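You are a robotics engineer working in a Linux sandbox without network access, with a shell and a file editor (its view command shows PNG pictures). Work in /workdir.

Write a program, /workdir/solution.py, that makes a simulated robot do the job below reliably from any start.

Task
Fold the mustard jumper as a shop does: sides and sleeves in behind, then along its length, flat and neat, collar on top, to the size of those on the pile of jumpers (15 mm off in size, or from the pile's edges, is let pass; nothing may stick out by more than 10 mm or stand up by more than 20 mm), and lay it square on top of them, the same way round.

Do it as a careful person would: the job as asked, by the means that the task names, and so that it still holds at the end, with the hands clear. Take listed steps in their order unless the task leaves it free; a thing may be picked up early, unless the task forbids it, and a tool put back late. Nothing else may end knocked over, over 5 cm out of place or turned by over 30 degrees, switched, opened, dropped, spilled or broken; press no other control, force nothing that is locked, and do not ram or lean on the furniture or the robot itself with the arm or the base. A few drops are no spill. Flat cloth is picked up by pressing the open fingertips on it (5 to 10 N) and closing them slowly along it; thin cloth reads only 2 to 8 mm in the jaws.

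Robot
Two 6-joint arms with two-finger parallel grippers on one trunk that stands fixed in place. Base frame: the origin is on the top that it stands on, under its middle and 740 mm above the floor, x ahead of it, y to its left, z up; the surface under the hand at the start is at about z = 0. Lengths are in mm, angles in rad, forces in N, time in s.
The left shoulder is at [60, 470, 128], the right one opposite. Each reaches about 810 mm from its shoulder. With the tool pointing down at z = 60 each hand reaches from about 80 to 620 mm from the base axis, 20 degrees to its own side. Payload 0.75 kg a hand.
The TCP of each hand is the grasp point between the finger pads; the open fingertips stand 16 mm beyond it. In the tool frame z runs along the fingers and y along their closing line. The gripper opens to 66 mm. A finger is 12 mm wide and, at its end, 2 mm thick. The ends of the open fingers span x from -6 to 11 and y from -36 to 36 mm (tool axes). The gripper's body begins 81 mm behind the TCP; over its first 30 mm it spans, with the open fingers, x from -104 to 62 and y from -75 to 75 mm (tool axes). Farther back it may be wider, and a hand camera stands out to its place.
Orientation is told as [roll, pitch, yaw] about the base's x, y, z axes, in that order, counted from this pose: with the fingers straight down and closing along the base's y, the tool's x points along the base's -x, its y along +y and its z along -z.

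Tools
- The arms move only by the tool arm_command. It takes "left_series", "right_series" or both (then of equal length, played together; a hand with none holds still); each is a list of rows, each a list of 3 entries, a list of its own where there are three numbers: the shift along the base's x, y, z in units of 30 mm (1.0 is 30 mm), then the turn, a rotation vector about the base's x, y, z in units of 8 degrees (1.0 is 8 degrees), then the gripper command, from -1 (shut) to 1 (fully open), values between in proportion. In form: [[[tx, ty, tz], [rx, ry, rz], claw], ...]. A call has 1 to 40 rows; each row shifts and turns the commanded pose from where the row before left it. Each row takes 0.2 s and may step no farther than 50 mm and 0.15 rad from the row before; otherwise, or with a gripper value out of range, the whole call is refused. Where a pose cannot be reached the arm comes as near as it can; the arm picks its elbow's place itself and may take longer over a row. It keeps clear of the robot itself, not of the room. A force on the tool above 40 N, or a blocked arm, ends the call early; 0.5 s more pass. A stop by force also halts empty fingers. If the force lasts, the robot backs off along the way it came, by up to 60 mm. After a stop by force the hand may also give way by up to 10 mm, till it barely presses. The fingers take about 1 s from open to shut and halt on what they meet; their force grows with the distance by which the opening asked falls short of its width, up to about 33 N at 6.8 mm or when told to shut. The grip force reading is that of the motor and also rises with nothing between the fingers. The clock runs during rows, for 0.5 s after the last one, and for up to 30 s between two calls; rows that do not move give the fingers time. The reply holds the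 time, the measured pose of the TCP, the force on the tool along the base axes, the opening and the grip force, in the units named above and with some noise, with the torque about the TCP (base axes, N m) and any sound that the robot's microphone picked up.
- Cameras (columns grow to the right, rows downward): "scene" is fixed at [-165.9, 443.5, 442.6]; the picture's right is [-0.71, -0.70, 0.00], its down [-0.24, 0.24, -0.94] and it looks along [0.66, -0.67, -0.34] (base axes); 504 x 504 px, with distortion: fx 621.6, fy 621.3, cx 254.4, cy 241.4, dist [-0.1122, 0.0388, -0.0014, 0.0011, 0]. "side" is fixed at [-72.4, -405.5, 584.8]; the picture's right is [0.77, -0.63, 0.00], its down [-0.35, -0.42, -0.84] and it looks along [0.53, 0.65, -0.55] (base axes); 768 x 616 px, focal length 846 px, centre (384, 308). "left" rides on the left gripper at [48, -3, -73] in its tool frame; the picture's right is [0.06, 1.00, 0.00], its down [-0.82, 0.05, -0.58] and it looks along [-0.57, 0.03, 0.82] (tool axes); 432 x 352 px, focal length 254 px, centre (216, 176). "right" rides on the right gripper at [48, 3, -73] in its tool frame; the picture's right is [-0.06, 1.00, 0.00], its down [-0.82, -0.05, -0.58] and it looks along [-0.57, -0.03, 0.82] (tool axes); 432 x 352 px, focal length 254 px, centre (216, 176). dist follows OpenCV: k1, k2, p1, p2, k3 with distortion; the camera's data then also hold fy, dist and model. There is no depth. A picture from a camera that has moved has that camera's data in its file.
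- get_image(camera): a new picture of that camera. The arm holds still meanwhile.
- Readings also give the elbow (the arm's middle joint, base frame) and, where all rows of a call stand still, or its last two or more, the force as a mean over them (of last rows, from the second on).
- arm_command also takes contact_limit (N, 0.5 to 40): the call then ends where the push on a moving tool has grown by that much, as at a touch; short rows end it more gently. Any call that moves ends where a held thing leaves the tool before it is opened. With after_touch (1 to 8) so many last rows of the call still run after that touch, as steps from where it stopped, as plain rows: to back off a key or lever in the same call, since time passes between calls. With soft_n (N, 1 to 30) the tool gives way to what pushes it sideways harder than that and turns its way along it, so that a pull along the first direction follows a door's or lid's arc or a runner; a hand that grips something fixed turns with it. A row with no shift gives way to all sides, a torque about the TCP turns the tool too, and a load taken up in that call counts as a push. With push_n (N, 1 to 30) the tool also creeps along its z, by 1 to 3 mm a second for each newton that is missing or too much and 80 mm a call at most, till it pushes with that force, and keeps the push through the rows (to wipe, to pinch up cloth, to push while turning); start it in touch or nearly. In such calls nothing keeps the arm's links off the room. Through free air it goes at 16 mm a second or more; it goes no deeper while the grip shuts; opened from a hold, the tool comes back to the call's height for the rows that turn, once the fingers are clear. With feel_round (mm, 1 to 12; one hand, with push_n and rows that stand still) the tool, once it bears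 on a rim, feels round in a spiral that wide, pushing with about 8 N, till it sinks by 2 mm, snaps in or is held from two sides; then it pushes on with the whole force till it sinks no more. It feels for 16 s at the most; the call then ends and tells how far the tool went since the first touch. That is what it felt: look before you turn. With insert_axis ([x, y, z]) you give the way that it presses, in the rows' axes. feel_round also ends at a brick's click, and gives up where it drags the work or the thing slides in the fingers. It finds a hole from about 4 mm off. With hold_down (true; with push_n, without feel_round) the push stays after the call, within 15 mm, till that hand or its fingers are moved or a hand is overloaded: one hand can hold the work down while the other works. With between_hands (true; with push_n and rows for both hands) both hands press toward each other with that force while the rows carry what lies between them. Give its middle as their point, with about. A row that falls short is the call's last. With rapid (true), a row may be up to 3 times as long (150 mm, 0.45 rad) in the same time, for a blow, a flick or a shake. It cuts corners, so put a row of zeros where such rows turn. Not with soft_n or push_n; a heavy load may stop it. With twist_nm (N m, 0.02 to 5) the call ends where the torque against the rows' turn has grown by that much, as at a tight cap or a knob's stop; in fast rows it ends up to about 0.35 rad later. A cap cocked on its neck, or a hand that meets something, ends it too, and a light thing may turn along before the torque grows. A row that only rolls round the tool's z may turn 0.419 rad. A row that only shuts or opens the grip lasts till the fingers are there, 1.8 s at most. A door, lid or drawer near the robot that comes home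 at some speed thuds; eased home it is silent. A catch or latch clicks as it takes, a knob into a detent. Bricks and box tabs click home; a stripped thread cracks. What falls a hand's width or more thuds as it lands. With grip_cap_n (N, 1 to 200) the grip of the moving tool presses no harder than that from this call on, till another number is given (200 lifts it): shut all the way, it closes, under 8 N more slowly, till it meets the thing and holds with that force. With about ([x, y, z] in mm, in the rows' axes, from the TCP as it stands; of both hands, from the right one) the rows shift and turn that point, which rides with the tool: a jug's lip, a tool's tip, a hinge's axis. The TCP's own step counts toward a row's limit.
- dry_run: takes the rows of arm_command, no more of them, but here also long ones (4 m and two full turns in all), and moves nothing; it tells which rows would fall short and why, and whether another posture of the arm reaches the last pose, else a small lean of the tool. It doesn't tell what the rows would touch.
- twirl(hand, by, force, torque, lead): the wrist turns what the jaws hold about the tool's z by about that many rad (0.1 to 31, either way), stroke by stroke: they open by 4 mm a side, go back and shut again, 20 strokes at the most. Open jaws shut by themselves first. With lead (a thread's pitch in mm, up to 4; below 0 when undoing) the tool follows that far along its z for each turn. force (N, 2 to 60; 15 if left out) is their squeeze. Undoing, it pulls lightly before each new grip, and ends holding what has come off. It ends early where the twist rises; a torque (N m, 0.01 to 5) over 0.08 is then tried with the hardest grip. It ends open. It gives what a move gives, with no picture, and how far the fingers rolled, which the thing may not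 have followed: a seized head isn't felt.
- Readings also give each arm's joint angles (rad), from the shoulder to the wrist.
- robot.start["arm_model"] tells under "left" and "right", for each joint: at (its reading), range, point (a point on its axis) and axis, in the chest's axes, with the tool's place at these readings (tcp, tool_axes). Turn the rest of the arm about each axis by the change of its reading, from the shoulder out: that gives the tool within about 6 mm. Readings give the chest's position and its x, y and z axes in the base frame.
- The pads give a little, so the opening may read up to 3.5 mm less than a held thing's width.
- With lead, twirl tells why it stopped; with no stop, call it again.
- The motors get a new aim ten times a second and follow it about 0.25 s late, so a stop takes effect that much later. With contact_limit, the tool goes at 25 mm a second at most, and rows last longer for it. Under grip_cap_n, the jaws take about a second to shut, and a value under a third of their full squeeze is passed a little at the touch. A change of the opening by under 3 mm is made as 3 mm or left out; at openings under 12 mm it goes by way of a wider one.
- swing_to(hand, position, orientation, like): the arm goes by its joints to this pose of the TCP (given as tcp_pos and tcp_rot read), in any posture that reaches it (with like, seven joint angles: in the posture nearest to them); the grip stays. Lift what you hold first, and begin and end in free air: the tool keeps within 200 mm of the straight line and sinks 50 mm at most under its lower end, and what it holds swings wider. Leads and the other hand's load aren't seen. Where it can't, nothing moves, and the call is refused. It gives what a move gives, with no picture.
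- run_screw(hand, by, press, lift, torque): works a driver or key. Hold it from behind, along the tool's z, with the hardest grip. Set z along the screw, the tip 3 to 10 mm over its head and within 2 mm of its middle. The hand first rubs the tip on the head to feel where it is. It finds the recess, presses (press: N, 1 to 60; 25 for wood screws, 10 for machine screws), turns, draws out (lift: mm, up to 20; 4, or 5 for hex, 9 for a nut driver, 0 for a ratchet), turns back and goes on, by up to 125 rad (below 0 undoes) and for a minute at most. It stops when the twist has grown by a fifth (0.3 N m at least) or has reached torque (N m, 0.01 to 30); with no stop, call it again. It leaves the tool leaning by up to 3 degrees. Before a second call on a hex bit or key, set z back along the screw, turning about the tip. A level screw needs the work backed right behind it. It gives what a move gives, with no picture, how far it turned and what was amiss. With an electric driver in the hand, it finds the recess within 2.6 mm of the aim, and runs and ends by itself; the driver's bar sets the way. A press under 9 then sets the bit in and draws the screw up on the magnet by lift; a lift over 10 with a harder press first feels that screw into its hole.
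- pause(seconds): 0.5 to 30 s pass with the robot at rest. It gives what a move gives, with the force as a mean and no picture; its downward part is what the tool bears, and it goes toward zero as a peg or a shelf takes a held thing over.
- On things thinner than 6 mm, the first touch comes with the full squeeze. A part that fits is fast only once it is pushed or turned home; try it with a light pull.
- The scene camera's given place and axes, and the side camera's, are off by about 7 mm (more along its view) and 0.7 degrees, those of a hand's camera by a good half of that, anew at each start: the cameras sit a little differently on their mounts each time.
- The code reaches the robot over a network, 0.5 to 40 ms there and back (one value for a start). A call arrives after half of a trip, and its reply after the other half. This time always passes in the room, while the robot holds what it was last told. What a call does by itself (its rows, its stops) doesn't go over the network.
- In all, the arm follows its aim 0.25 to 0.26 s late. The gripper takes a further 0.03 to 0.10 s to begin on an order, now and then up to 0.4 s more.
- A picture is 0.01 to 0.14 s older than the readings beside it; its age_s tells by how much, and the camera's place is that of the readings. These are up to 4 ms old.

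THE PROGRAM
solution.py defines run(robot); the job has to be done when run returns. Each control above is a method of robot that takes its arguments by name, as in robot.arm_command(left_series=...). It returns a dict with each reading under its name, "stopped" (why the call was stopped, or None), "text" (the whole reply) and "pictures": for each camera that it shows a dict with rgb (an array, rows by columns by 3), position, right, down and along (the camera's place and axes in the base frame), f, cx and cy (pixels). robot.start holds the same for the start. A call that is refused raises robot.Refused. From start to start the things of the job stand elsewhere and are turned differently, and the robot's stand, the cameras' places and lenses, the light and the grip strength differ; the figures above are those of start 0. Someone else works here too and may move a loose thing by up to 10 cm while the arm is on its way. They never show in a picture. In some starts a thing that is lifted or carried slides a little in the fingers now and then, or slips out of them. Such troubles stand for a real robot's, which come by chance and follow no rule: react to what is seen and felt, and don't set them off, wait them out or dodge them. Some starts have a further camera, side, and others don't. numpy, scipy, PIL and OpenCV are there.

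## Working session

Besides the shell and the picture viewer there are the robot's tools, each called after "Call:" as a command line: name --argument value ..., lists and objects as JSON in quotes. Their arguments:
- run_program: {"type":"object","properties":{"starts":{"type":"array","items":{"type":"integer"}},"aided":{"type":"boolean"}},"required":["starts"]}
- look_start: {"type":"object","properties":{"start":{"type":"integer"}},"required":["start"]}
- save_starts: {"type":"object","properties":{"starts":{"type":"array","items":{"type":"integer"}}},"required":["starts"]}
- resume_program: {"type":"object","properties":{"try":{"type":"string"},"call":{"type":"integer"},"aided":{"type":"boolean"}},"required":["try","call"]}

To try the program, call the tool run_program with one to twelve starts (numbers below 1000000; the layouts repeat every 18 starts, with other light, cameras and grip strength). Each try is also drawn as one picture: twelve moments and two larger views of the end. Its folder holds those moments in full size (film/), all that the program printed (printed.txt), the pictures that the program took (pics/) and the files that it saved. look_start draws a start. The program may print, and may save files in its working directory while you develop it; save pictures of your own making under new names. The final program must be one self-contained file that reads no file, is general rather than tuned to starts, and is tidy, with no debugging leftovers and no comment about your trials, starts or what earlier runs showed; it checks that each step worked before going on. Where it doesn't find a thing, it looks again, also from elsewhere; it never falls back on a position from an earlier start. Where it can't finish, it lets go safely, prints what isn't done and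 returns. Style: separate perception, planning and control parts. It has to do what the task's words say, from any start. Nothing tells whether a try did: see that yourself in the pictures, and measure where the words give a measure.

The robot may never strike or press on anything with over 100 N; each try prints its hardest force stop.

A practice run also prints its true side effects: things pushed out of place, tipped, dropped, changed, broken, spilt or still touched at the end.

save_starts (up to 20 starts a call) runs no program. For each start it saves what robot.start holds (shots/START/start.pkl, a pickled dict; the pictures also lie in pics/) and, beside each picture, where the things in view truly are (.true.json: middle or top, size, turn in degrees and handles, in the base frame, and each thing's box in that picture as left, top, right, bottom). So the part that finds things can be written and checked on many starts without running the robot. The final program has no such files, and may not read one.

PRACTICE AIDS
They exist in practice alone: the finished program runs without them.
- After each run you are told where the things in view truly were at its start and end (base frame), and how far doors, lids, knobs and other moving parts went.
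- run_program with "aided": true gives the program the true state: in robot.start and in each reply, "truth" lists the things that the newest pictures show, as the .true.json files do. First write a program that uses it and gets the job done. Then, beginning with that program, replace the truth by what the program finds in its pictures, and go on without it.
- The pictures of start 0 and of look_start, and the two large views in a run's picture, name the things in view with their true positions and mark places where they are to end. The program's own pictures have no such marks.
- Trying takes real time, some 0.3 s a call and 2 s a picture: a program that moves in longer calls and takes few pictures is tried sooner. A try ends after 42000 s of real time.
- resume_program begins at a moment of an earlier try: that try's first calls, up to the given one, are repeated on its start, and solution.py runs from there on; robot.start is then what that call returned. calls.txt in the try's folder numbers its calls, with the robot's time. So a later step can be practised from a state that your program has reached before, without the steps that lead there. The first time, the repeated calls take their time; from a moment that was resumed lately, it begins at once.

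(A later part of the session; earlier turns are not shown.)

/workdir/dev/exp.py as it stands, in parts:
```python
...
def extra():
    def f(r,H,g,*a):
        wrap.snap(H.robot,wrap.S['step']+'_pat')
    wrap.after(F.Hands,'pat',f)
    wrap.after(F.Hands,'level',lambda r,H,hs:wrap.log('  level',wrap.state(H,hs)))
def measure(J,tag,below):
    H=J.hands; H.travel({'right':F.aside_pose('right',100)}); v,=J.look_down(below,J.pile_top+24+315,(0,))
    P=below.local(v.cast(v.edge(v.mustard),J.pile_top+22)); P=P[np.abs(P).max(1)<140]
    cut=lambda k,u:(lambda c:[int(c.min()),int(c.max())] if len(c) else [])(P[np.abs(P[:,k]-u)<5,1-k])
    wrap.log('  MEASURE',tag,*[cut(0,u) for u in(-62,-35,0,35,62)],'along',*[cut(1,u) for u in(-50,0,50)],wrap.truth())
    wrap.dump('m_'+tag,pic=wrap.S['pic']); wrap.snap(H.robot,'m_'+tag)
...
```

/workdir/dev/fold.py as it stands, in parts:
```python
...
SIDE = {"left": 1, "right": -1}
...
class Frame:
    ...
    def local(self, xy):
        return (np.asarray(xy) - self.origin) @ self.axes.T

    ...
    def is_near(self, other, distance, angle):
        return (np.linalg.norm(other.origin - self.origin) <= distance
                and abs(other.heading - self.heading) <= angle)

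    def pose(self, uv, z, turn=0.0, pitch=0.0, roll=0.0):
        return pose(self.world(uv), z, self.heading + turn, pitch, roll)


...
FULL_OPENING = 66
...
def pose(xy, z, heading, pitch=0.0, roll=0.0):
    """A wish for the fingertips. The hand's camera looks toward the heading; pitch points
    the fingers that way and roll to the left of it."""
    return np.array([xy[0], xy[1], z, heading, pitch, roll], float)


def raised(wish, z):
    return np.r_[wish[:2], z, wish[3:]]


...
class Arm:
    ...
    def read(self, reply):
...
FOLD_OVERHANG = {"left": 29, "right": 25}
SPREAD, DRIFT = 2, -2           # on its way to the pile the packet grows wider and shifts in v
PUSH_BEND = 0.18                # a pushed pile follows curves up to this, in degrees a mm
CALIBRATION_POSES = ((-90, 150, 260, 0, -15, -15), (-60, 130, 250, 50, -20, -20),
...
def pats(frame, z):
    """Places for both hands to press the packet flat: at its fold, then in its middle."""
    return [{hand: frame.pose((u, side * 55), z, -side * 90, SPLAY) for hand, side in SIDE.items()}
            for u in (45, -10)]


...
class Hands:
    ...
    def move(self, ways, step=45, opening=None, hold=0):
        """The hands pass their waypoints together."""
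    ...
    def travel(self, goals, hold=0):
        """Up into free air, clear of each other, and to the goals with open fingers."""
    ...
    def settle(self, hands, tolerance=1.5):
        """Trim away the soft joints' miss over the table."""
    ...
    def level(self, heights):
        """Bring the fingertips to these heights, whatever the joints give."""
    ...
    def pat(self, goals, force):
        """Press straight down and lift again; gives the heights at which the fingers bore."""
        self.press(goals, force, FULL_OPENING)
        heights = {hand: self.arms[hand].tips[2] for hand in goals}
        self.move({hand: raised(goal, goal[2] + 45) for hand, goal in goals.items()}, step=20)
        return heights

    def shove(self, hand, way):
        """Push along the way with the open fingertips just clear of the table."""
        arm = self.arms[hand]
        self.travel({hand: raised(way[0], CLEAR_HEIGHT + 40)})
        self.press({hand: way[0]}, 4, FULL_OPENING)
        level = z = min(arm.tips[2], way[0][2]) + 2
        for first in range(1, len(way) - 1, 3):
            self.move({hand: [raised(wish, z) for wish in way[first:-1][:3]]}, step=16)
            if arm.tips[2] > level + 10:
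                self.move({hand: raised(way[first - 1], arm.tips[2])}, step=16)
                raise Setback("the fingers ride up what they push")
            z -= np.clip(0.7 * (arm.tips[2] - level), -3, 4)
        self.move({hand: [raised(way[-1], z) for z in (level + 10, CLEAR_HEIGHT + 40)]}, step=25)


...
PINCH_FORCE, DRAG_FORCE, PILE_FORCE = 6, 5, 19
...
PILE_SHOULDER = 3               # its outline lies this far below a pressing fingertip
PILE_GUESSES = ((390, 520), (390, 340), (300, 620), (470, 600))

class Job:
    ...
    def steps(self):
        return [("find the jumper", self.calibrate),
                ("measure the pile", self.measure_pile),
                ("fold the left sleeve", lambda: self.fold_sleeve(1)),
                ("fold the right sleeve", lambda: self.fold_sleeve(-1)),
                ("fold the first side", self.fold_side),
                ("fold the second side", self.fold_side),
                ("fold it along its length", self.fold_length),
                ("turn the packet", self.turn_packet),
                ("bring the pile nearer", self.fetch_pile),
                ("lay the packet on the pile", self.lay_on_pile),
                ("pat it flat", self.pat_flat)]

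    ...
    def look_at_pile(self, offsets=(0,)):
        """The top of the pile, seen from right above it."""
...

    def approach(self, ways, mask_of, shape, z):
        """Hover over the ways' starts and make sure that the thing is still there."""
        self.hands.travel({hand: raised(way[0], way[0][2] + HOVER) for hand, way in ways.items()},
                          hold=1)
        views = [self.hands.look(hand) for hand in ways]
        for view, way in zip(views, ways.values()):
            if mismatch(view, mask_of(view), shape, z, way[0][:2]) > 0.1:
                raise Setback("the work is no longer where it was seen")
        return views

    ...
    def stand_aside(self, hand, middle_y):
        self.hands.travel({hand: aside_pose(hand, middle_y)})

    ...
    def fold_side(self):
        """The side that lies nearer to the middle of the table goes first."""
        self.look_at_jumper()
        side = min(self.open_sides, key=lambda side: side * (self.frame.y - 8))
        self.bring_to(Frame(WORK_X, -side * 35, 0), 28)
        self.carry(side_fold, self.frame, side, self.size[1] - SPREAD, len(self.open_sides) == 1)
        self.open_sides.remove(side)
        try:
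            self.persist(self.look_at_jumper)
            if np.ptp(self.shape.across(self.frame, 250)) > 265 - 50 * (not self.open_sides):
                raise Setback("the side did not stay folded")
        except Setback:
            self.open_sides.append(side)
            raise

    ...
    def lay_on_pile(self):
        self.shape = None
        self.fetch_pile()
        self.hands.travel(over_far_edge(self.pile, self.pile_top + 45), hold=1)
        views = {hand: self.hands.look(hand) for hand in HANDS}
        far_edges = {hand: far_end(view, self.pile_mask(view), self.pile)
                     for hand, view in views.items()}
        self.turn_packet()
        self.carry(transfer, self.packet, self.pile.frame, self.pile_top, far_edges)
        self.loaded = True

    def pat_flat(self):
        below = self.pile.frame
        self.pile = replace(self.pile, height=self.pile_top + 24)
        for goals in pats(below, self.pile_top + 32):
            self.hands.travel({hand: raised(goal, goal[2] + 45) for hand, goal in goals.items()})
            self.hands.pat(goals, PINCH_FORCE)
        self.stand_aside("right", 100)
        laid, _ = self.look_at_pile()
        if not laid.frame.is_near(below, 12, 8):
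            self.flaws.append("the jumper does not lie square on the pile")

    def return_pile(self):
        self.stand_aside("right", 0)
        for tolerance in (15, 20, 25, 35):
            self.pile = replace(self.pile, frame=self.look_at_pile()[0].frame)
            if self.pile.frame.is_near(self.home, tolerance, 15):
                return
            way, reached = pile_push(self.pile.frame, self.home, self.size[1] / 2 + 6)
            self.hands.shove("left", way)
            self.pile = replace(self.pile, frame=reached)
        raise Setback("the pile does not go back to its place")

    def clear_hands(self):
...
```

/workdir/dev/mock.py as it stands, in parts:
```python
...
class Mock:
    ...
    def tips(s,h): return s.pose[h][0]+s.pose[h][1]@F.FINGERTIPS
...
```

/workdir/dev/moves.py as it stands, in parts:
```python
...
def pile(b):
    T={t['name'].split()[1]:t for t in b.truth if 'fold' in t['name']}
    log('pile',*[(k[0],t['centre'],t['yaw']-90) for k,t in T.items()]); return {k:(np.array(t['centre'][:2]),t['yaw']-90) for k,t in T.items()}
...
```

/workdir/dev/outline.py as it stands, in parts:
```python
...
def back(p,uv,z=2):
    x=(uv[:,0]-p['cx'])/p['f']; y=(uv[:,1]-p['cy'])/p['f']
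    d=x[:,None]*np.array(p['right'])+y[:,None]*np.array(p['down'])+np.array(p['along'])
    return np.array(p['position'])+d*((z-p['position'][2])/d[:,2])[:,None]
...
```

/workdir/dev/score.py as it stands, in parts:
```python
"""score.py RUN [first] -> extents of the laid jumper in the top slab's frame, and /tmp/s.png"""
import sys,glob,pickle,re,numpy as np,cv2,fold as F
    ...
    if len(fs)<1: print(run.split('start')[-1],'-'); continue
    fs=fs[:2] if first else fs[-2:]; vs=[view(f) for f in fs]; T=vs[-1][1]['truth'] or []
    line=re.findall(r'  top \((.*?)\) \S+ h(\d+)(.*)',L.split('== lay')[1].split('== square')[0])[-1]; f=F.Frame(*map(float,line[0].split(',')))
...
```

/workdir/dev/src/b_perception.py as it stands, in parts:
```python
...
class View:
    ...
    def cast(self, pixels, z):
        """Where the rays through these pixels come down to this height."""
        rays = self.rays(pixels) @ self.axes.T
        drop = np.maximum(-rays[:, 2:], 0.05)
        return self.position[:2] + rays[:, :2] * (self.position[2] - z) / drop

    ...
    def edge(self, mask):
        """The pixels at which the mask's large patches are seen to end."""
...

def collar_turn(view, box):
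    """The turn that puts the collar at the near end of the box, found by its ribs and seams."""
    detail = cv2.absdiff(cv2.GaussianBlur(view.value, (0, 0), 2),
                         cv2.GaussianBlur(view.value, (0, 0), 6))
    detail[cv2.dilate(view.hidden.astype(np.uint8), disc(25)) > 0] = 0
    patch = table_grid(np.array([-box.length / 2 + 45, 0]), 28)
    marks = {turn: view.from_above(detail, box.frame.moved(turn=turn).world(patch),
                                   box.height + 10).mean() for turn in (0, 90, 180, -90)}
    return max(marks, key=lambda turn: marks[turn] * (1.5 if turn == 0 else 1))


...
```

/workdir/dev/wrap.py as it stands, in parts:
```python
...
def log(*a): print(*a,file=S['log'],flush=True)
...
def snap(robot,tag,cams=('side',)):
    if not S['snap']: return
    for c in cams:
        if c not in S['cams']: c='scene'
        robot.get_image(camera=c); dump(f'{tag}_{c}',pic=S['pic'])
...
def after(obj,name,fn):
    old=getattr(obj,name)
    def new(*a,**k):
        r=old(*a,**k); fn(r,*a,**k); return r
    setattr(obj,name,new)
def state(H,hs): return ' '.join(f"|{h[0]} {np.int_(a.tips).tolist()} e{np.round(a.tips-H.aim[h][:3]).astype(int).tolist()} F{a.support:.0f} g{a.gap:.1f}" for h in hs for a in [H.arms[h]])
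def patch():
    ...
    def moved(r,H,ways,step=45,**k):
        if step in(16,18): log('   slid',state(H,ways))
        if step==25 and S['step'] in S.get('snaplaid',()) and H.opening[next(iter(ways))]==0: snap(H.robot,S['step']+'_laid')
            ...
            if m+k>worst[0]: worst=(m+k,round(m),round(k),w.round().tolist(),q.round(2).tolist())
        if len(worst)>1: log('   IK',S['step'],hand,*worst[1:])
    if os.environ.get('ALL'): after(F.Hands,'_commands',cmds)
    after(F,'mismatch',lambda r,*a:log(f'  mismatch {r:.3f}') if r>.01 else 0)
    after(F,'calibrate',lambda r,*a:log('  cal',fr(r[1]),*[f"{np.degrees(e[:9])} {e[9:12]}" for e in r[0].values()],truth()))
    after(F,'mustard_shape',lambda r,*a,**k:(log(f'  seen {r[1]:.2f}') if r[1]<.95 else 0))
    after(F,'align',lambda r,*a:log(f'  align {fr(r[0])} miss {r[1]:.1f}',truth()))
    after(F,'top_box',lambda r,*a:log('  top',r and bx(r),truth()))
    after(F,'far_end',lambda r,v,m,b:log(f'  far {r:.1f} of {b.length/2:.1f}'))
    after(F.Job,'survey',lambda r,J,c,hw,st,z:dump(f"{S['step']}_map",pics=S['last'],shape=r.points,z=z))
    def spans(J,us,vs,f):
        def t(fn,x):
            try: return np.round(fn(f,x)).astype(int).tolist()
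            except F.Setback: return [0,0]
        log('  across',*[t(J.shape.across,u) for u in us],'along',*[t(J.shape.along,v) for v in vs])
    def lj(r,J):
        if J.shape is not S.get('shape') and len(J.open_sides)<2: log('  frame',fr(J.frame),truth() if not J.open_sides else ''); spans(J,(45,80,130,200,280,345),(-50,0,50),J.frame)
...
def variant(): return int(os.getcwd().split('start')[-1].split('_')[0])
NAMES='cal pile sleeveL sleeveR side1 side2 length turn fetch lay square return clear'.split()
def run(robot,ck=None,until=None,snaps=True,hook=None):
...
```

View /tmp/s.png

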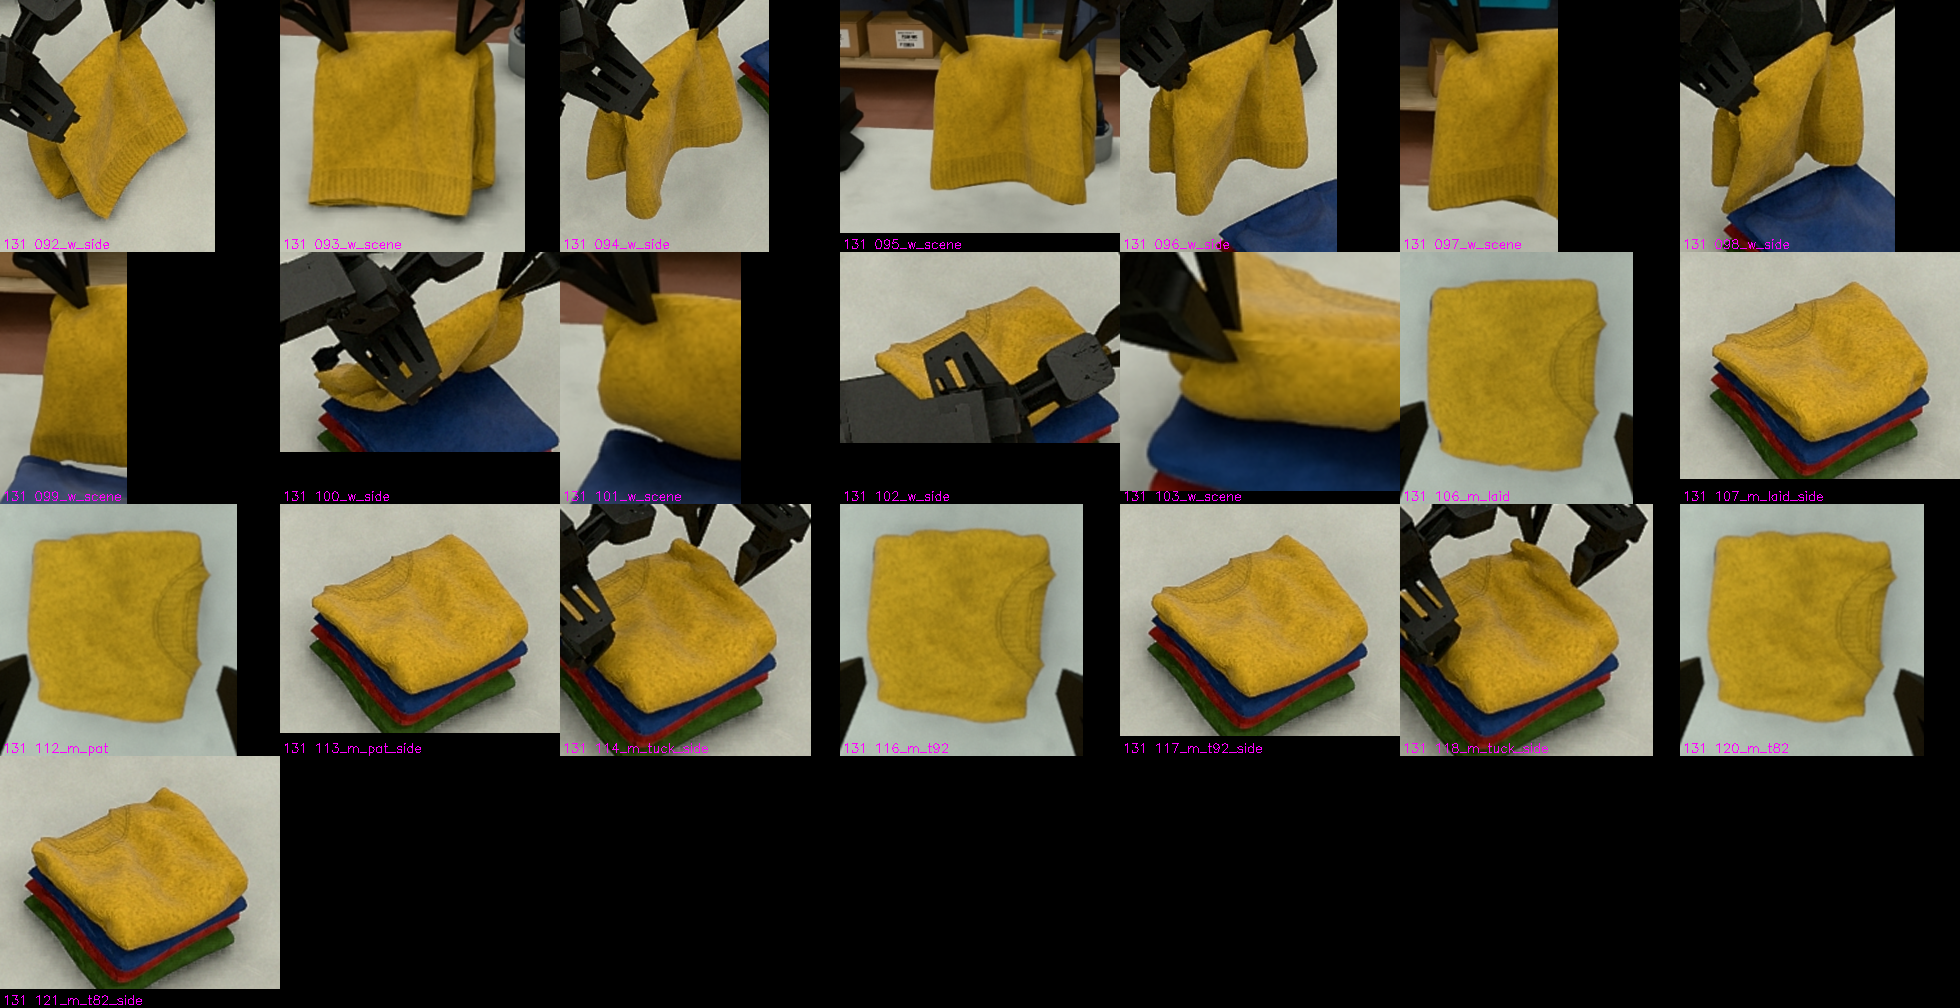

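```bash
cd /workdir; cmp solution.py dev/fold_032.txt && echo "solution = 032"; diff dev/fold.py dev/fold_032.txt; ls runs | tail -4; ls runs/033_start131 | head -50 | tr '\n' ' '; ls runs/032_start147 | tr '\n' ' '; grep "==" runs/033_start131/log.txt; head -3 runs/033_start131/calls.txt; tail -2 runs/033_start131/calls.txt
```

```text
solution = 032
342c342
<         self.coloured = ~yellowish & (saturation > 100) & (np.ptp(rgb, axis=2) > 25)
---
>         self.coloured = ~yellowish & (saturation > 100) & (value > 35)
032_start159
032_start160
032_start176
033_start131
084_lay_left.pkl 085_lay_left.pkl 086_lay_right.pkl 087_lay_left.pkl 088_lay_right.pkl 089_lay_map.pkl 090_lay_left.pkl 091_lay_right.pkl 092_w_side.pkl 093_w_scene.pkl 094_w_side.pkl 095_w_scene.pkl 096_w_side.pkl 097_w_scene.pkl 098_w_side.pkl 099_w_scene.pkl 100_w_side.pkl 101_w_scene.pkl 102_w_side.pkl 103_w_scene.pkl 104_lay_end_side.pkl 105_lay_left.pkl 106_m_laid.pkl 107_m_laid_side.pkl 108_lay_pat_side.pkl 109_lay_pat_side.pkl 110_lay_left.pkl 111_lay_left.pkl 112_m_pat.pkl 113_m_pat_side.pkl 114_m_tuck_side.pkl 115_lay_left.pkl 116_m_t92.pkl 117_m_t92_side.pkl 118_m_tuck_side.pkl 119_lay_left.pkl 120_m_t82.pkl 121_m_t82_side.pkl calls.txt ck_lay.pk ck_square.pk film film.png fold_copy.txt log.txt pics printed.txt solution.py calls.txt film film.png pics printed.txt solution.py == lay call 295 t 0 real 0
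== square call 342
1 3.2 s arm_command
2 3.2 s get_image
3 3.3 s get_image
418 466.1 s get_image
419 466.1 s get_image
```

```bash
cd /workdir; cat >> dev/exp.py <<'E'
def tuck(J,f,us,half,z,pitch=10):
    H=J.hands; at=lambda u,v,z:{h:f.pose((u,s*v),J.pile_top+z,-s*90,pitch) for h,s in F.SIDE.items()}
    flat=lambda u,v:{h:F.raised(w,H.aim[h][2]) for h,w in at(u,v,0).items()}
    H.travel(at(us[0],140,60)); H.move(at(us[0],140,z),step=20)
    for u in us:
        H.move({h:[flat(u,130)[h],flat(u,113)[h]] for h in F.HANDS},step=20); H.settle(F.HANDS,3); H.level({h:J.pile_top+z for h in F.HANDS}); wrap.log('  tuck0',wrap.state(H,F.HANDS))
        H.move(flat(u,half),step=8); wrap.log('  tuck',wrap.state(H,F.HANDS),[f.local(H.arms[h].tips[:2]).round() for h in F.HANDS]); wrap.snap(H.robot,'m_tuck')
        H.move(flat(u,130),step=20)
    H.move(at(u,135,70),step=25)
E
cat > solution.py <<'E'
import sys; sys.path.insert(0,'/workdir/dev')
import wrap, exp, fold as F
def run(robot):
    J=wrap.run(robot,ck='/workdir/runs/033_start131/ck_square.pk',until='square'); f=J.pile.frame; wrap.log('top',J.pile_top)
    J.pat_flat(); exp.measure(J,'pat',f)
    exp.tuck(J,f,(2,-31),86,10); exp.measure(J,'t86',f)
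    exp.tuck(J,f,(-14,),82,10); exp.measure(J,'t82',f)
E
```

```text
(no output)
```

Call:
resume_program --try "033_start131" --call 342 --aided true

```text
start 131: the program ran to its end; ended at 454 s after 71 calls; force stops 0; side effects: fj pile was pushed out of place; picture: runs/034_start131/film.png
truly, at the start (base frame, mm): mustard jumper middle [417.0, -144.0, 2.0], its own corners (two of the hem, then the upper outer ends) [[506.0, 213.0, 6.0], [530.0, -493.0, 6.0], [281.0, -313.0, 1.0], [270.0, 15.0, 1.0]], the middle of its top edge [234.0, -150.0, 2.0], 100% lying open; folded blue jumper middle [425.0, 427.0, 64.0], turned 100.0 degrees; folded red jumper middle [422.0, 413.0, 38.0], turned 101.0 degrees; folded green jumper middle [429.0, 411.0, 13.0], turned 98.0 degrees
truly, at the end (base frame, mm): mustard jumper middle [374.0, 165.0, 92.0], its own corners (two of the hem, then the upper outer ends) [[442.0, 169.0, 89.0], [410.0, 113.0, 82.0], [322.0, 260.0, 83.0], [300.0, 164.0, 82.0]], the middle of its top edge [267.0, 196.0, 73.0], 23% lying open; folded blue jumper middle [360.0, 171.0, 64.0], turned 68.0 degrees; folded red jumper middle [358.0, 173.0, 38.0], turned 69.0 degrees; folded green jumper middle [362.0, 166.0, 13.0], turned 66.0 degrees
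```

```bash
cd /workdir; cp dev/fold_032.txt solution.py; R=$(ls -d runs/034*); echo $R; grep -E "^top|MEAS|tuck|SETB|Error|hold" $R/log.txt | cut -c1-230; cd dev; A=0.9 python3 sheet.py 034 'm_*' 5 1750
```

```text
runs/034_start131
top 72.85634096067767
  MEASURE pat [-97, 103] [-96, 103] [-94, 97] [-89, 91] [-83, 87] along [-93, 84] [-90, 90] [-92, 85]  T:M neck[267, 196, 73] c[375, 166, 91] top116 b(360,171,-22) r(358,173,-21) g(362,166,-24)
  tuck0 |l [396, 271, 82] e[-1, 0, 17] F0 g65.9 |r [310, 62, 83] e[-1, 0, -4] F-0 g65.7
  tuck |l [384, 248, 80] e[-3, 2, 15] F1 g65.9 |r [320, 87, 82] e[-1, 0, -5] F0 g65.7 [array([-1., 86.]), array([  1., -87.])]
  tuck0 |l [361, 285, 80] e[-5, 1, 1] F-3 g65.9 |r [280, 76, 82] e[-1, 1, -5] F-2 g65.7
  tuck |l [352, 261, 85] e[-4, 2, 6] F-0 g65.9 |r [291, 101, 85] e[0, 1, -2] F1 g65.7 [array([-36.,  86.]), array([-32., -85.])]
  MEASURE t86 [-93, 96] [-93, 95] [-91, 92] [-88, 87] [-83, 85] along [-94, 84] [-90, 91] [-91, 85]  T:M neck[267, 196, 73] c[374, 165, 92] top117 b(360,171,-22) r(358,173,-21) g(362,166,-24)
  tuck0 |l [382, 277, 83] e[0, 0, 19] F0 g65.9 |r [295, 69, 81] e[-2, 0, -5] F-1 g65.7
  tuck |l [369, 253, 80] e[-2, 4, 15] F3 g65.8 |r [306, 97, 84] e[-3, 0, -3] F1 g65.7 [array([-17.,  85.]), array([-16., -83.])]
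  MEASURE t82 [-92, 92] [-91, 94] [-91, 90] [-88, 86] [-83, 85] along [-93, 84] [-89, 91] [-90, 85]  T:M neck[267, 196, 73] c[374, 165, 92] top117 b(360,171,-22) r(358,173,-21) g(362,166,-24)
```

View /tmp/s.png

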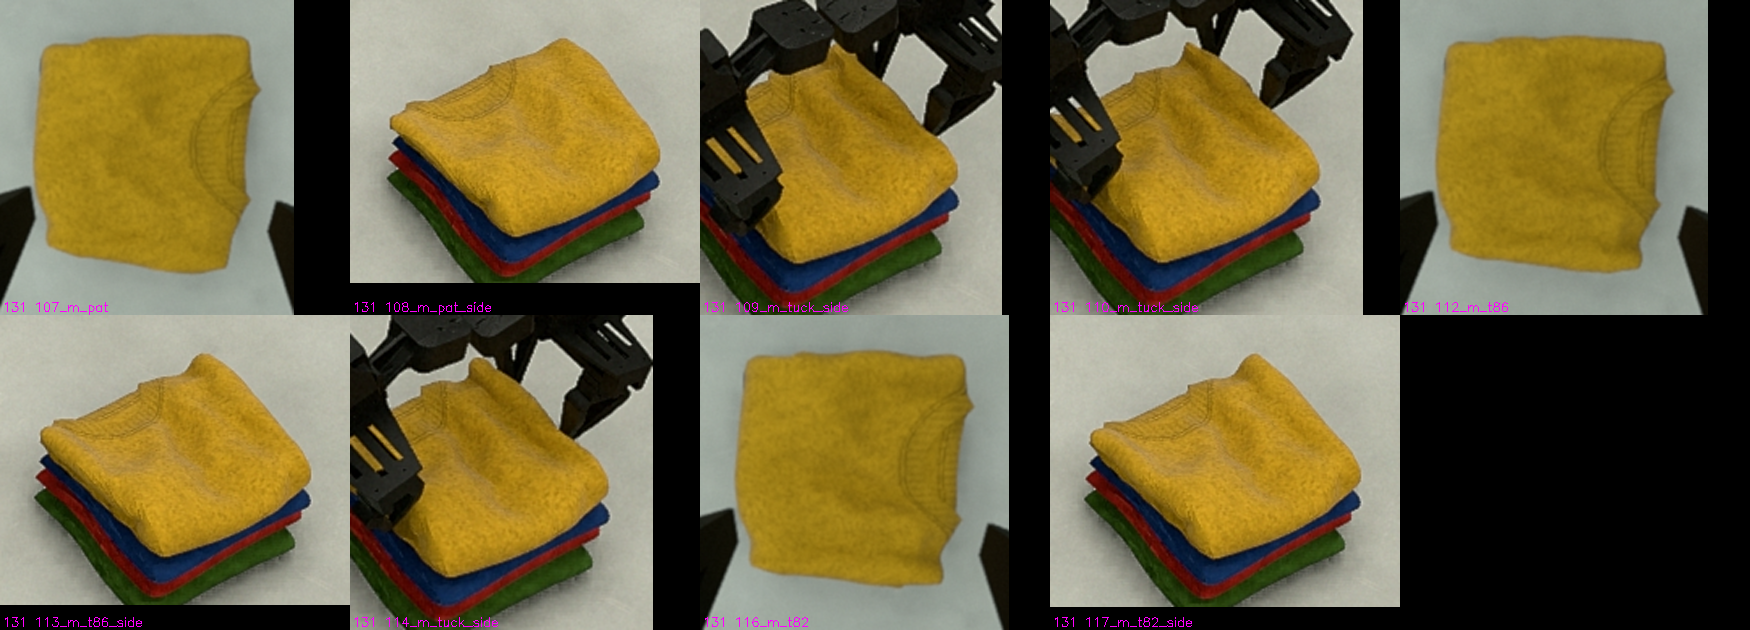

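```bash
cd /workdir/dev; python3 - <<'E'
p='src/b_perception.py'; s=open(p).read()
s=s.replace('''def collar_turn(''','''def bulges(view, box, half_width):
    """The (u, v) of the jumper's outline where it stands out beyond this half width."""
    points = box.frame.local(view.cast(view.edge(view.mustard), box.height))
    return points[(np.abs(points[:, 1]) > half_width) & (np.abs(points).max(axis=1) < 140)]


def collar_turn(''')
open(p,'w').write(s)
p='src/c_planning.py'; s=open(p).read()
s=s.replace('''SPREAD, DRIFT = 2, -2           # on its way to the pile the packet grows wider and shifts in v
''','''DRIFT = -2                      # it lands this far to the left of the hands' middle
''')
s=s.rstrip('\n')+'''


def nudges(frame, bulges, half_width, depth, z):
    """Ways for both hands to close in on the sides, twice, so that four fingertips cover each.
    They go this deep where the side bulges, and only up to it elsewhere."""
    middle = np.clip(bulges[:, 0].mean(), -18, 18)
    ends = {side: half_width - depth if (side * bulges[:, 1] > 0).any() else half_width + 6
            for side in (1, -1)}
    return [{hand: [frame.pose((u, side * v), z, -side * 90, 10)
                    for v in (half_width + 42, half_width + 22, ends[side])]
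             for hand, side in SIDE.items()}
            for u in (middle + FULL_OPENING / 4, middle - FULL_OPENING / 4)]


'''
open(p,'w').write(s)
p='src/d_control.py'; s=open(p).read()
s=s.replace('''    def shove(''','''    def nudge(self, ways):
        """Line up at the ways' middle poses, push slowly on to their ends and draw back."""
        self.move({hand: way[:2] for hand, way in ways.items()}, step=20)
        self.settle(ways, 3)
        self.level({hand: way[1][2] for hand, way in ways.items()})
        for index, step in ((2, 8), (0, 20)):
            self.move({hand: raised(way[index], self.aim[hand][2]) for hand, way in ways.items()},
                      step=step)

    def shove(''')
open(p,'w').write(s)
p='src/e_job.py'; s=open(p).read()
s=s.replace("self.size[1] - SPREAD","self.size[1]")
old=s[s.index('    def pat_flat('):s.index('    def return_pile(')]
new='''    def pat_flat(self):
        for goals in pats(self.pile.frame, self.pile_top + 32):
            self.hands.travel({hand: raised(goal, goal[2] + 45) for hand, goal in goals.items()})
            self.hands.pat(goals, PINCH_FORCE)

    def square_up(self):
        """Sides that stand out are nudged in, deeper each time that they spring back."""
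        below, half_width = self.pile.frame, self.size[1] / 2 + STICK_OUT
        laid, view = self.look_at_laid_jumper()
        for depth in (9, 13, 17):
            out = bulges(view, self.pile, half_width)
            if len(out) < 3 or not laid.frame.is_near(below, 20, 12):
                break
            rounds = nudges(below, out, half_width, depth, self.pile_top + 11)
            self.approach(rounds[0], self.pile_mask, laid, laid.height)
            for ways in rounds:
                self.hands.nudge(ways)
            laid, view = self.look_at_laid_jumper()
        if not laid.frame.is_near(below, 12, 8) or len(bulges(view, self.pile, half_width + 5)):
            self.flaws.append("the jumper does not lie square on the pile")

'''
s=s.replace(old,new)
s=s.replace('''        self.loaded = True

''','''        self.loaded = True
        self.pile = replace(self.pile, height=self.pile_top + 22)

''')
s=s.replace('''    def approach(''','''    def look_at_laid_jumper(self):
        self.stand_aside("right", 100)
        laid, views = self.look_at_pile()
        return laid, views[0]

    def approach(''')
s=s.replace('''("pat it flat", self.pat_flat)]''','''("pat it flat", self.pat_flat),
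                ("square it up", self.square_up)]''')
s=s.replace('''PILE_GUESSES =''','''STICK_OUT = 10
PILE_GUESSES =''')
open(p,'w').write(s)
p='wrap.py'; s=open(p).read()
s=s.replace("fetch lay square return","fetch lay pat square return")
s=s.replace('''    after(F,'far_end',''','''    def bul(r,v,b,hw):
        P=b.frame.local(v.cast(v.edge(v.mustard),b.height)); P=P[np.abs(P).max(1)<140]; cut=lambda u:(lambda c:[int(c.min()),int(c.max())] if len(c) else [])(P[np.abs(P[:,0]-u)<5,1])
        log(f'  bulges {hw:.0f}',(r[:,1]<0).sum(),(r[:,1]>0).sum(),np.int_([P[:,1].min(),P[:,1].max()]),*[cut(u) for u in(-62,-35,0,35,62)])
    after(F,'bulges',bul)
    after(F,'far_end',''')
s=s.replace("if step in(16,18): log('   slid'","if step in(8,16,18): log('   slid'")
open(p,'w').write(s)
s=open('score.py').read(); s=s.replace("fs=fs[:2] if first else fs[-2:]","fs=fs[:1] if first else fs[-1:]"); open('score.py','w').write(s)
E
./build.sh; awk 'length>100' fold.py; export OMP_NUM_THREADS=1; (EXP="STICK_OUT=-2" timeout 500 python3 mock.py 5 0 >/tmp/m1 2>&1 & EXP="STICK_OUT=-2" timeout 500 python3 mock.py 12 16 > /tmp/m2 2>&1; wait); grep -hE "END|square|Error" /tmp/m1 /tmp/m2 | cut -c1-220; sed -n '/== square/,/== return/p' /tmp/mock/start0/log.txt | cut -c1-150
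```

```text
5 [234.0, -150.0] (425,427,10.0) -> (436,428,-5.1) END ['the jumper does not lie square on the pile'] t 383 real 28 calls 302 drags 8 reseen 0
     square clash 13 [389. 214.  88.] [336.  92.  88.]
0 [184.0, 0.0] (400,560,-10.0) -> (409,558,-11.7) END ['the jumper does not lie square on the pile'] t 385 real 26 calls 311 drags 8 reseen 0
     square clash 16 [323. 224.  88.] [293.  94.  88.]
12 [84.0, 50.0] (301,605,20.0) -> (313,610,18.3) END ['the jumper does not lie square on the pile'] t 387 real 28 calls 317 drags 8 reseen 1
     square clash 11 [315. 255.  79.] [268.  86.  81.]
16 [258.0, 7.0] (456,601,-24.0) -> (467,596,-24.4) END ['the jumper does not lie square on the pile'] t 386 real 26 calls 310 drags 8 reseen 0
     square clash 10 [325. 250.  79.] [284.  80.  79.]
== square call 249 t 285 real 22
  top (298,159,-13.6) 207x168 h90 
  bulges 83 55 7 [-90  84] [-90, 82] [-89, 81] [-86, 83] [-86, 82] [-84, 83]
   slid |l [354, 223, 87] e[0, 0, 9] F13 g66.0 |r [318, 79, 86] e[0, 0, 8] F11 g66.0
   slid |l [322, 231, 88] e[0, 0, 9] F14 g66.0 |r [286, 87, 86] e[0, 0, 8] F11 g66.0
  top (298,159,-13.6) 207x168 h90 
  bulges 83 57 5 [-90  84] [-90, 82] [-89, 82] [-86, 82] [-85, 82] [-84, 82]
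   slid |l [353, 219, 87] e[0, 0, 9] F13 g66.0 |r [320, 82, 86] e[0, 0, 8] F12 g66.0
   slid |l [321, 227, 88] e[0, 0, 9] F14 g66.0 |r [288, 90, 86] e[0, 0, 8] F11 g66.0
  top (299,159,-13.4) 207x168 h90 
  bulges 83 54 10 [-91  84] [-91, 82] [-89, 82] [-86, 82] [-85, 83] [-84, 84]
   slid |l [356, 214, 87] e[0, 0, 9] F13 g66.0 |r [324, 85, 86] e[0, 0, 8] F11 g66.0
   slid |l [324, 222, 88] e[0, 0, 9] F13 g66.0 |r [293, 93, 86] e[0, 0, 8] F11 g66.0
  top (298,159,-13.2) 207x168 h90 
== return call 288 t 356 real 25
```

```bash
cat > /workdir/solution.py <<'E'
import sys; sys.path.insert(0,'/workdir/dev')
import wrap, exp, fold
def run(robot):
    exp.extra(); wrap.run(robot)
E
```

```text
(no output)
```

Call:
run_program --starts '[147,152,155,150,122,146,151,153,154,156,157,161]' --aided true

```text
start 147: the program ran to its end; ended at 474 s after 381 calls; force stops 0; side effects: none; picture: runs/035_start147/film.png
truly, at the start (base frame, mm): mustard jumper middle [367.0, 0.0, 2.0], its own corners (two of the hem, then the upper outer ends) [[468.0, 353.0, 6.0], [468.0, -353.0, 6.0], [225.0, -164.0, 1.0], [225.0, 164.0, 1.0]], the middle of its top edge [184.0, 0.0, 2.0], 100% lying open; folded blue jumper middle [468.0, 532.0, 64.0], turned 91.0 degrees
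truly, at the end (base frame, mm): mustard jumper middle [497.0, 508.0, 91.0], its own corners (two of the hem, then the upper outer ends) [[553.0, 537.0, 91.0], [552.0, 470.0, 92.0], [415.0, 549.0, 82.0], [426.0, 493.0, 84.0]], the middle of its top edge [379.0, 506.0, 71.0], 24% lying open; folded blue jumper middle [478.0, 512.0, 64.0], turned 87.0 degrees; folded red jumper middle [477.0, 529.0, 38.0], turned 90.0 degrees; folded green jumper middle [480.0, 527.0, 13.0], turned 87.0 degrees

start 152: the program ran to its end; ended at 443 s after 366 calls; force stops 0; side effects: none; picture: runs/035_start152/film.png
truly, at the start (base frame, mm): mustard jumper middle [305.0, -62.0, 2.0], its own corners (two of the hem, then the upper outer ends) [[368.0, 300.0, 6.0], [443.0, -403.0, 6.0], [182.0, -241.0, 1.0], [147.0, 86.0, 1.0]], the middle of its top edge [123.0, -82.0, 2.0], 100% lying open; folded blue jumper middle [333.0, 529.0, 64.0], turned 81.0 degrees; folded red jumper middle [325.0, 530.0, 38.0], turned 82.0 degrees; folded green jumper middle [331.0, 524.0, 13.0], turned 79.0 degrees
truly, at the end (base frame, mm): mustard jumper middle [348.0, 523.0, 91.0], its own corners (two of the hem, then the upper outer ends) [[413.0, 559.0, 98.0], [406.0, 467.0, 90.0], [280.0, 564.0, 80.0], [283.0, 507.0, 84.0]], the middle of its top edge [243.0, 542.0, 54.0], 23% lying open; folded blue jumper middle [342.0, 525.0, 64.0], turned 86.0 degrees; folded red jumper middle [335.0, 526.0, 38.0], turned 87.0 degrees; folded green jumper middle [339.0, 523.0, 13.0], turned 83.0 degrees

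start 155: the program ran to its end; ended at 445 s after 385 calls; force stops 1, the hardest at 41 N; side effects: none; picture: runs/035_start155/film.png
truly, at the start (base frame, mm): mustard jumper middle [402.0, -8.0, 2.0], its own corners (two of the hem, then the upper outer ends) [[506.0, 344.0, 6.0], [500.0, -362.0, 6.0], [259.0, -171.0, 1.0], [262.0, 157.0, 1.0]], the middle of its top edge [219.0, -6.0, 2.0], 100% lying open; folded blue jumper middle [428.0, 588.0, 64.0], turned 109.0 degrees; folded red jumper middle [425.0, 575.0, 38.0], turned 110.0 degrees; folded green jumper middle [433.0, 571.0, 13.0], turned 107.0 degrees
truly, at the end (base frame, mm): mustard jumper middle [477.0, 548.0, 91.0], its own corners (two of the hem, then the upper outer ends) [[528.0, 589.0, 92.0], [522.0, 523.0, 89.0], [402.0, 579.0, 88.0], [414.0, 509.0, 82.0]], the middle of its top edge [366.0, 523.0, 80.0], 24% lying open; folded blue jumper middle [447.0, 545.0, 64.0], turned 98.0 degrees; folded red jumper middle [444.0, 533.0, 38.0], turned 99.0 degrees; folded green jumper middle [449.0, 536.0, 13.0], turned 95.0 degrees

start 150: the program ran to its end; ended at 477 s after 399 calls; force stops 0; side effects: none; picture: runs/035_start150/film.png
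truly, at the start (base frame, mm): mustard jumper middle [367.0, -50.0, 2.0], its own corners (two of the hem, then the upper outer ends) [[468.0, 303.0, 6.0], [468.0, -403.0, 6.0], [225.0, -214.0, 1.0], [225.0, 114.0, 1.0]], the middle of its top edge [184.0, -50.0, 2.0], 100% lying open; folded blue jumper middle [336.0, 478.0, 64.0], turned 111.0 degrees; folded red jumper middle [333.0, 465.0, 38.0], turned 112.0 degrees; folded green jumper middle [340.0, 462.0, 13.0], turned 110.0 degrees
truly, at the end (base frame, mm): mustard jumper middle [372.0, 485.0, 91.0], its own corners (two of the hem, then the upper outer ends) [[416.0, 538.0, 85.0], [416.0, 468.0, 89.0], [298.0, 496.0, 82.0], [336.0, 427.0, 84.0]], the middle of its top edge [263.0, 449.0, 78.0], 24% lying open; folded blue jumper middle [340.0, 478.0, 64.0], turned 110.0 degrees; folded red jumper middle [338.0, 466.0, 38.0], turned 111.0 degrees; folded green jumper middle [344.0, 464.0, 13.0], turned 107.0 degrees

start 122: the program ran to its end; ended at 408 s after 350 calls; force stops 0; side effects: none; picture: runs/035_start122/film.png
truly, at the start (base frame, mm): mustard jumper middle [342.0, -170.0, 2.0], its own corners (two of the hem, then the upper outer ends) [[507.0, 158.0, 6.0], [375.0, -536.0, 6.0], [172.0, -305.0, 1.0], [234.0, 18.0, 1.0]], the middle of its top edge [162.0, -136.0, 2.0], 100% lying open; folded blue jumper middle [394.0, 413.0, 64.0], turned 95.0 degrees; folded red jumper middle [390.0, 405.0, 38.0], turned 96.0 degrees; folded green jumper middle [397.0, 403.0, 13.0], turned 93.0 degrees
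truly, at the end (base frame, mm): mustard jumper middle [423.0, 422.0, 92.0], its own corners (two of the hem, then the upper outer ends) [[487.0, 470.0, 93.0], [481.0, 378.0, 86.0], [346.0, 433.0, 80.0], [341.0, 399.0, 83.0]], the middle of its top edge [304.0, 431.0, 65.0], 23% lying open; folded blue jumper middle [408.0, 420.0, 64.0], turned 95.0 degrees; folded red jumper middle [406.0, 412.0, 38.0], turned 96.0 degrees; folded green jumper middle [412.0, 413.0, 13.0], turned 93.0 degrees

start 146: the program ran to its end; ended at 418 s after 371 calls; force stops 0; side effects: none; picture: runs/035_start146/film.png
truly, at the start (base frame, mm): mustard jumper middle [277.0, -64.0, 2.0], its own corners (two of the hem, then the upper outer ends) [[372.0, 291.0, 6.0], [384.0, -415.0, 6.0], [138.0, -231.0, 1.0], [133.0, 98.0, 1.0]], the middle of its top edge [94.0, -67.0, 2.0], 100% lying open
truly, at the end (base frame, mm): mustard jumper middle [295.0, 573.0, 94.0], its own corners (two of the hem, then the upper outer ends) [[324.0, 640.0, 104.0], [369.0, 560.0, 94.0], [235.0, 545.0, 86.0], [245.0, 519.0, 89.0]], the middle of its top edge [191.0, 512.0, 70.0], 23% lying open; folded blue jumper middle [275.0, 564.0, 64.0], turned 121.0 degrees; folded red jumper middle [270.0, 555.0, 38.0], turned 122.0 degrees; folded green jumper middle [278.0, 555.0, 13.0], turned 119.0 degrees

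start 151: the program ran to its end; ended at 449 s after 363 calls; force stops 0; side effects: none; picture: runs/035_start151/film.png
truly, at the start (base frame, mm): mustard jumper middle [406.0, -65.0, 2.0], its own corners (two of the hem, then the upper outer ends) [[511.0, 287.0, 6.0], [503.0, -419.0, 6.0], [263.0, -228.0, 1.0], [266.0, 101.0, 1.0]], the middle of its top edge [223.0, -63.0, 2.0], 100% lying open
truly, at the end (base frame, mm): mustard jumper middle [473.0, 568.0, 91.0], its own corners (two of the hem, then the upper outer ends) [[514.0, 597.0, 83.0], [521.0, 527.0, 83.0], [391.0, 611.0, 92.0], [425.0, 546.0, 82.0]], the middle of its top edge [367.0, 541.0, 79.0], 22% lying open; folded blue jumper middle [445.0, 572.0, 64.0], turned 97.0 degrees; folded red jumper middle [441.0, 553.0, 38.0], turned 102.0 degrees; folded green jumper middle [447.0, 552.0, 13.0], turned 99.0 degrees

start 153: the program ran to its end; ended at 449 s after 379 calls; force stops 0; side effects: none; picture: runs/035_start153/film.png
truly, at the start (base frame, mm): mustard jumper middle [317.0, 0.0, 2.0], its own corners (two of the hem, then the upper outer ends) [[418.0, 353.0, 6.0], [418.0, -353.0, 6.0], [175.0, -164.0, 1.0], [175.0, 164.0, 1.0]], the middle of its top edge [134.0, 0.0, 2.0], 100% lying open
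truly, at the end (base frame, mm): mustard jumper middle [332.0, 558.0, 91.0], its own corners (two of the hem, then the upper outer ends) [[378.0, 594.0, 85.0], [376.0, 522.0, 89.0], [280.0, 566.0, 82.0], [275.0, 517.0, 87.0]], the middle of its top edge [224.0, 562.0, 84.0], 23% lying open; folded blue jumper middle [298.0, 556.0, 64.0], turned 99.0 degrees; folded red jumper middle [295.0, 544.0, 38.0], turned 99.0 degrees; folded green jumper middle [301.0, 547.0, 13.0], turned 96.0 degrees

start 154: the program ran to its end; ended at 469 s after 385 calls; force stops 0; side effects: none; picture: runs/035_start154/film.png
truly, at the start (base frame, mm): mustard jumper middle [377.0, -44.0, 2.0], its own corners (two of the hem, then the upper outer ends) [[494.0, 304.0, 6.0], [462.0, -402.0, 6.0], [228.0, -202.0, 1.0], [243.0, 126.0, 1.0]], the middle of its top edge [194.0, -36.0, 2.0], 100% lying open; folded blue jumper middle [329.0, 533.0, 64.0], turned 74.0 degrees; folded red jumper middle [324.0, 535.0, 38.0], turned 75.0 degrees; folded green jumper middle [329.0, 528.0, 13.0], turned 73.0 degrees
truly, at the end (base frame, mm): mustard jumper middle [360.0, 521.0, 92.0], its own corners (two of the hem, then the upper outer ends) [[419.0, 530.0, 88.0], [398.0, 480.0, 88.0], [284.0, 577.0, 95.0], [286.0, 505.0, 82.0]], the middle of its top edge [254.0, 557.0, 78.0], 22% lying open; folded blue jumper middle [336.0, 523.0, 64.0], turned 83.0 degrees; folded red jumper middle [328.0, 524.0, 38.0], turned 84.0 degrees; folded green jumper middle [334.0, 522.0, 13.0], turned 80.0 degrees

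start 156: the program ran to its end; ended at 400 s after 339 calls; force stops 0; side effects: none; picture: runs/035_start156/film.png
truly, at the start (base frame, mm): mustard jumper middle [267.0, 50.0, 2.0], its own corners (two of the hem, then the upper outer ends) [[368.0, 403.0, 6.0], [368.0, -303.0, 6.0], [125.0, -114.0, 1.0], [125.0, 214.0, 1.0]], the middle of its top edge [84.0, 50.0, 2.0], 100% lying open; folded blue jumper middle [301.0, 605.0, 64.0], turned 110.0 degrees; folded red jumper middle [298.0, 593.0, 38.0], turned 111.0 degrees; folded green jumper middle [306.0, 589.0, 13.0], turned 108.0 degrees
truly, at the end (base frame, mm): mustard jumper middle [321.0, 612.0, 92.0], its own corners (two of the hem, then the upper outer ends) [[359.0, 671.0, 83.0], [368.0, 590.0, 100.0], [254.0, 615.0, 91.0], [262.0, 563.0, 83.0]], the middle of its top edge [209.0, 585.0, 78.0], 23% lying open; folded blue jumper middle [297.0, 606.0, 64.0], turned 111.0 degrees; folded red jumper middle [295.0, 594.0, 38.0], turned 112.0 degrees; folded green jumper middle [301.0, 593.0, 13.0], turned 109.0 degrees

start 157: the program ran to its end; ended at 407 s after 360 calls; force stops 0; side effects: none; picture: runs/035_start157/film.png
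truly, at the start (base frame, mm): mustard jumper middle [340.0, -64.0, 2.0], its own corners (two of the hem, then the upper outer ends) [[383.0, 301.0, 6.0], [496.0, -396.0, 6.0], [226.0, -249.0, 1.0], [174.0, 76.0, 1.0]], the middle of its top edge [159.0, -93.0, 2.0], 100% lying open; folded blue jumper middle [373.0, 550.0, 64.0], turned 107.0 degrees; folded red jumper middle [370.0, 536.0, 38.0], turned 108.0 degrees; folded green jumper middle [377.0, 532.0, 13.0], turned 105.0 degrees
truly, at the end (base frame, mm): mustard jumper middle [389.0, 558.0, 92.0], its own corners (two of the hem, then the upper outer ends) [[424.0, 630.0, 91.0], [453.0, 544.0, 87.0], [322.0, 554.0, 87.0], [356.0, 518.0, 91.0]], the middle of its top edge [282.0, 528.0, 77.0], 22% lying open; folded blue jumper middle [368.0, 552.0, 64.0], turned 105.0 degrees; folded red jumper middle [367.0, 538.0, 38.0], turned 106.0 degrees; folded green jumper middle [372.0, 537.0, 13.0], turned 103.0 degrees

start 161: the program ran to its end; ended at 404 s after 348 calls; force stops 0; side effects: none; picture: runs/035_start161/film.png
truly, at the start (base frame, mm): mustard jumper middle [392.0, -6.0, 2.0], its own corners (two of the hem, then the upper outer ends) [[503.0, 344.0, 6.0], [483.0, -362.0, 6.0], [246.0, -166.0, 1.0], [255.0, 162.0, 1.0]], the middle of its top edge [209.0, -1.0, 2.0], 100% lying open
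truly, at the end (base frame, mm): mustard jumper middle [474.0, 599.0, 93.0], its own corners (two of the hem, then the upper outer ends) [[509.0, 653.0, 100.0], [529.0, 580.0, 89.0], [418.0, 604.0, 95.0], [411.0, 572.0, 83.0]], the middle of its top edge [359.0, 566.0, 74.0], 23% lying open; folded blue jumper middle [450.0, 594.0, 64.0], turned 107.0 degrees; folded red jumper middle [448.0, 581.0, 38.0], turned 107.0 degrees; folded green jumper middle [452.0, 581.0, 13.0], turned 103.0 degrees
```

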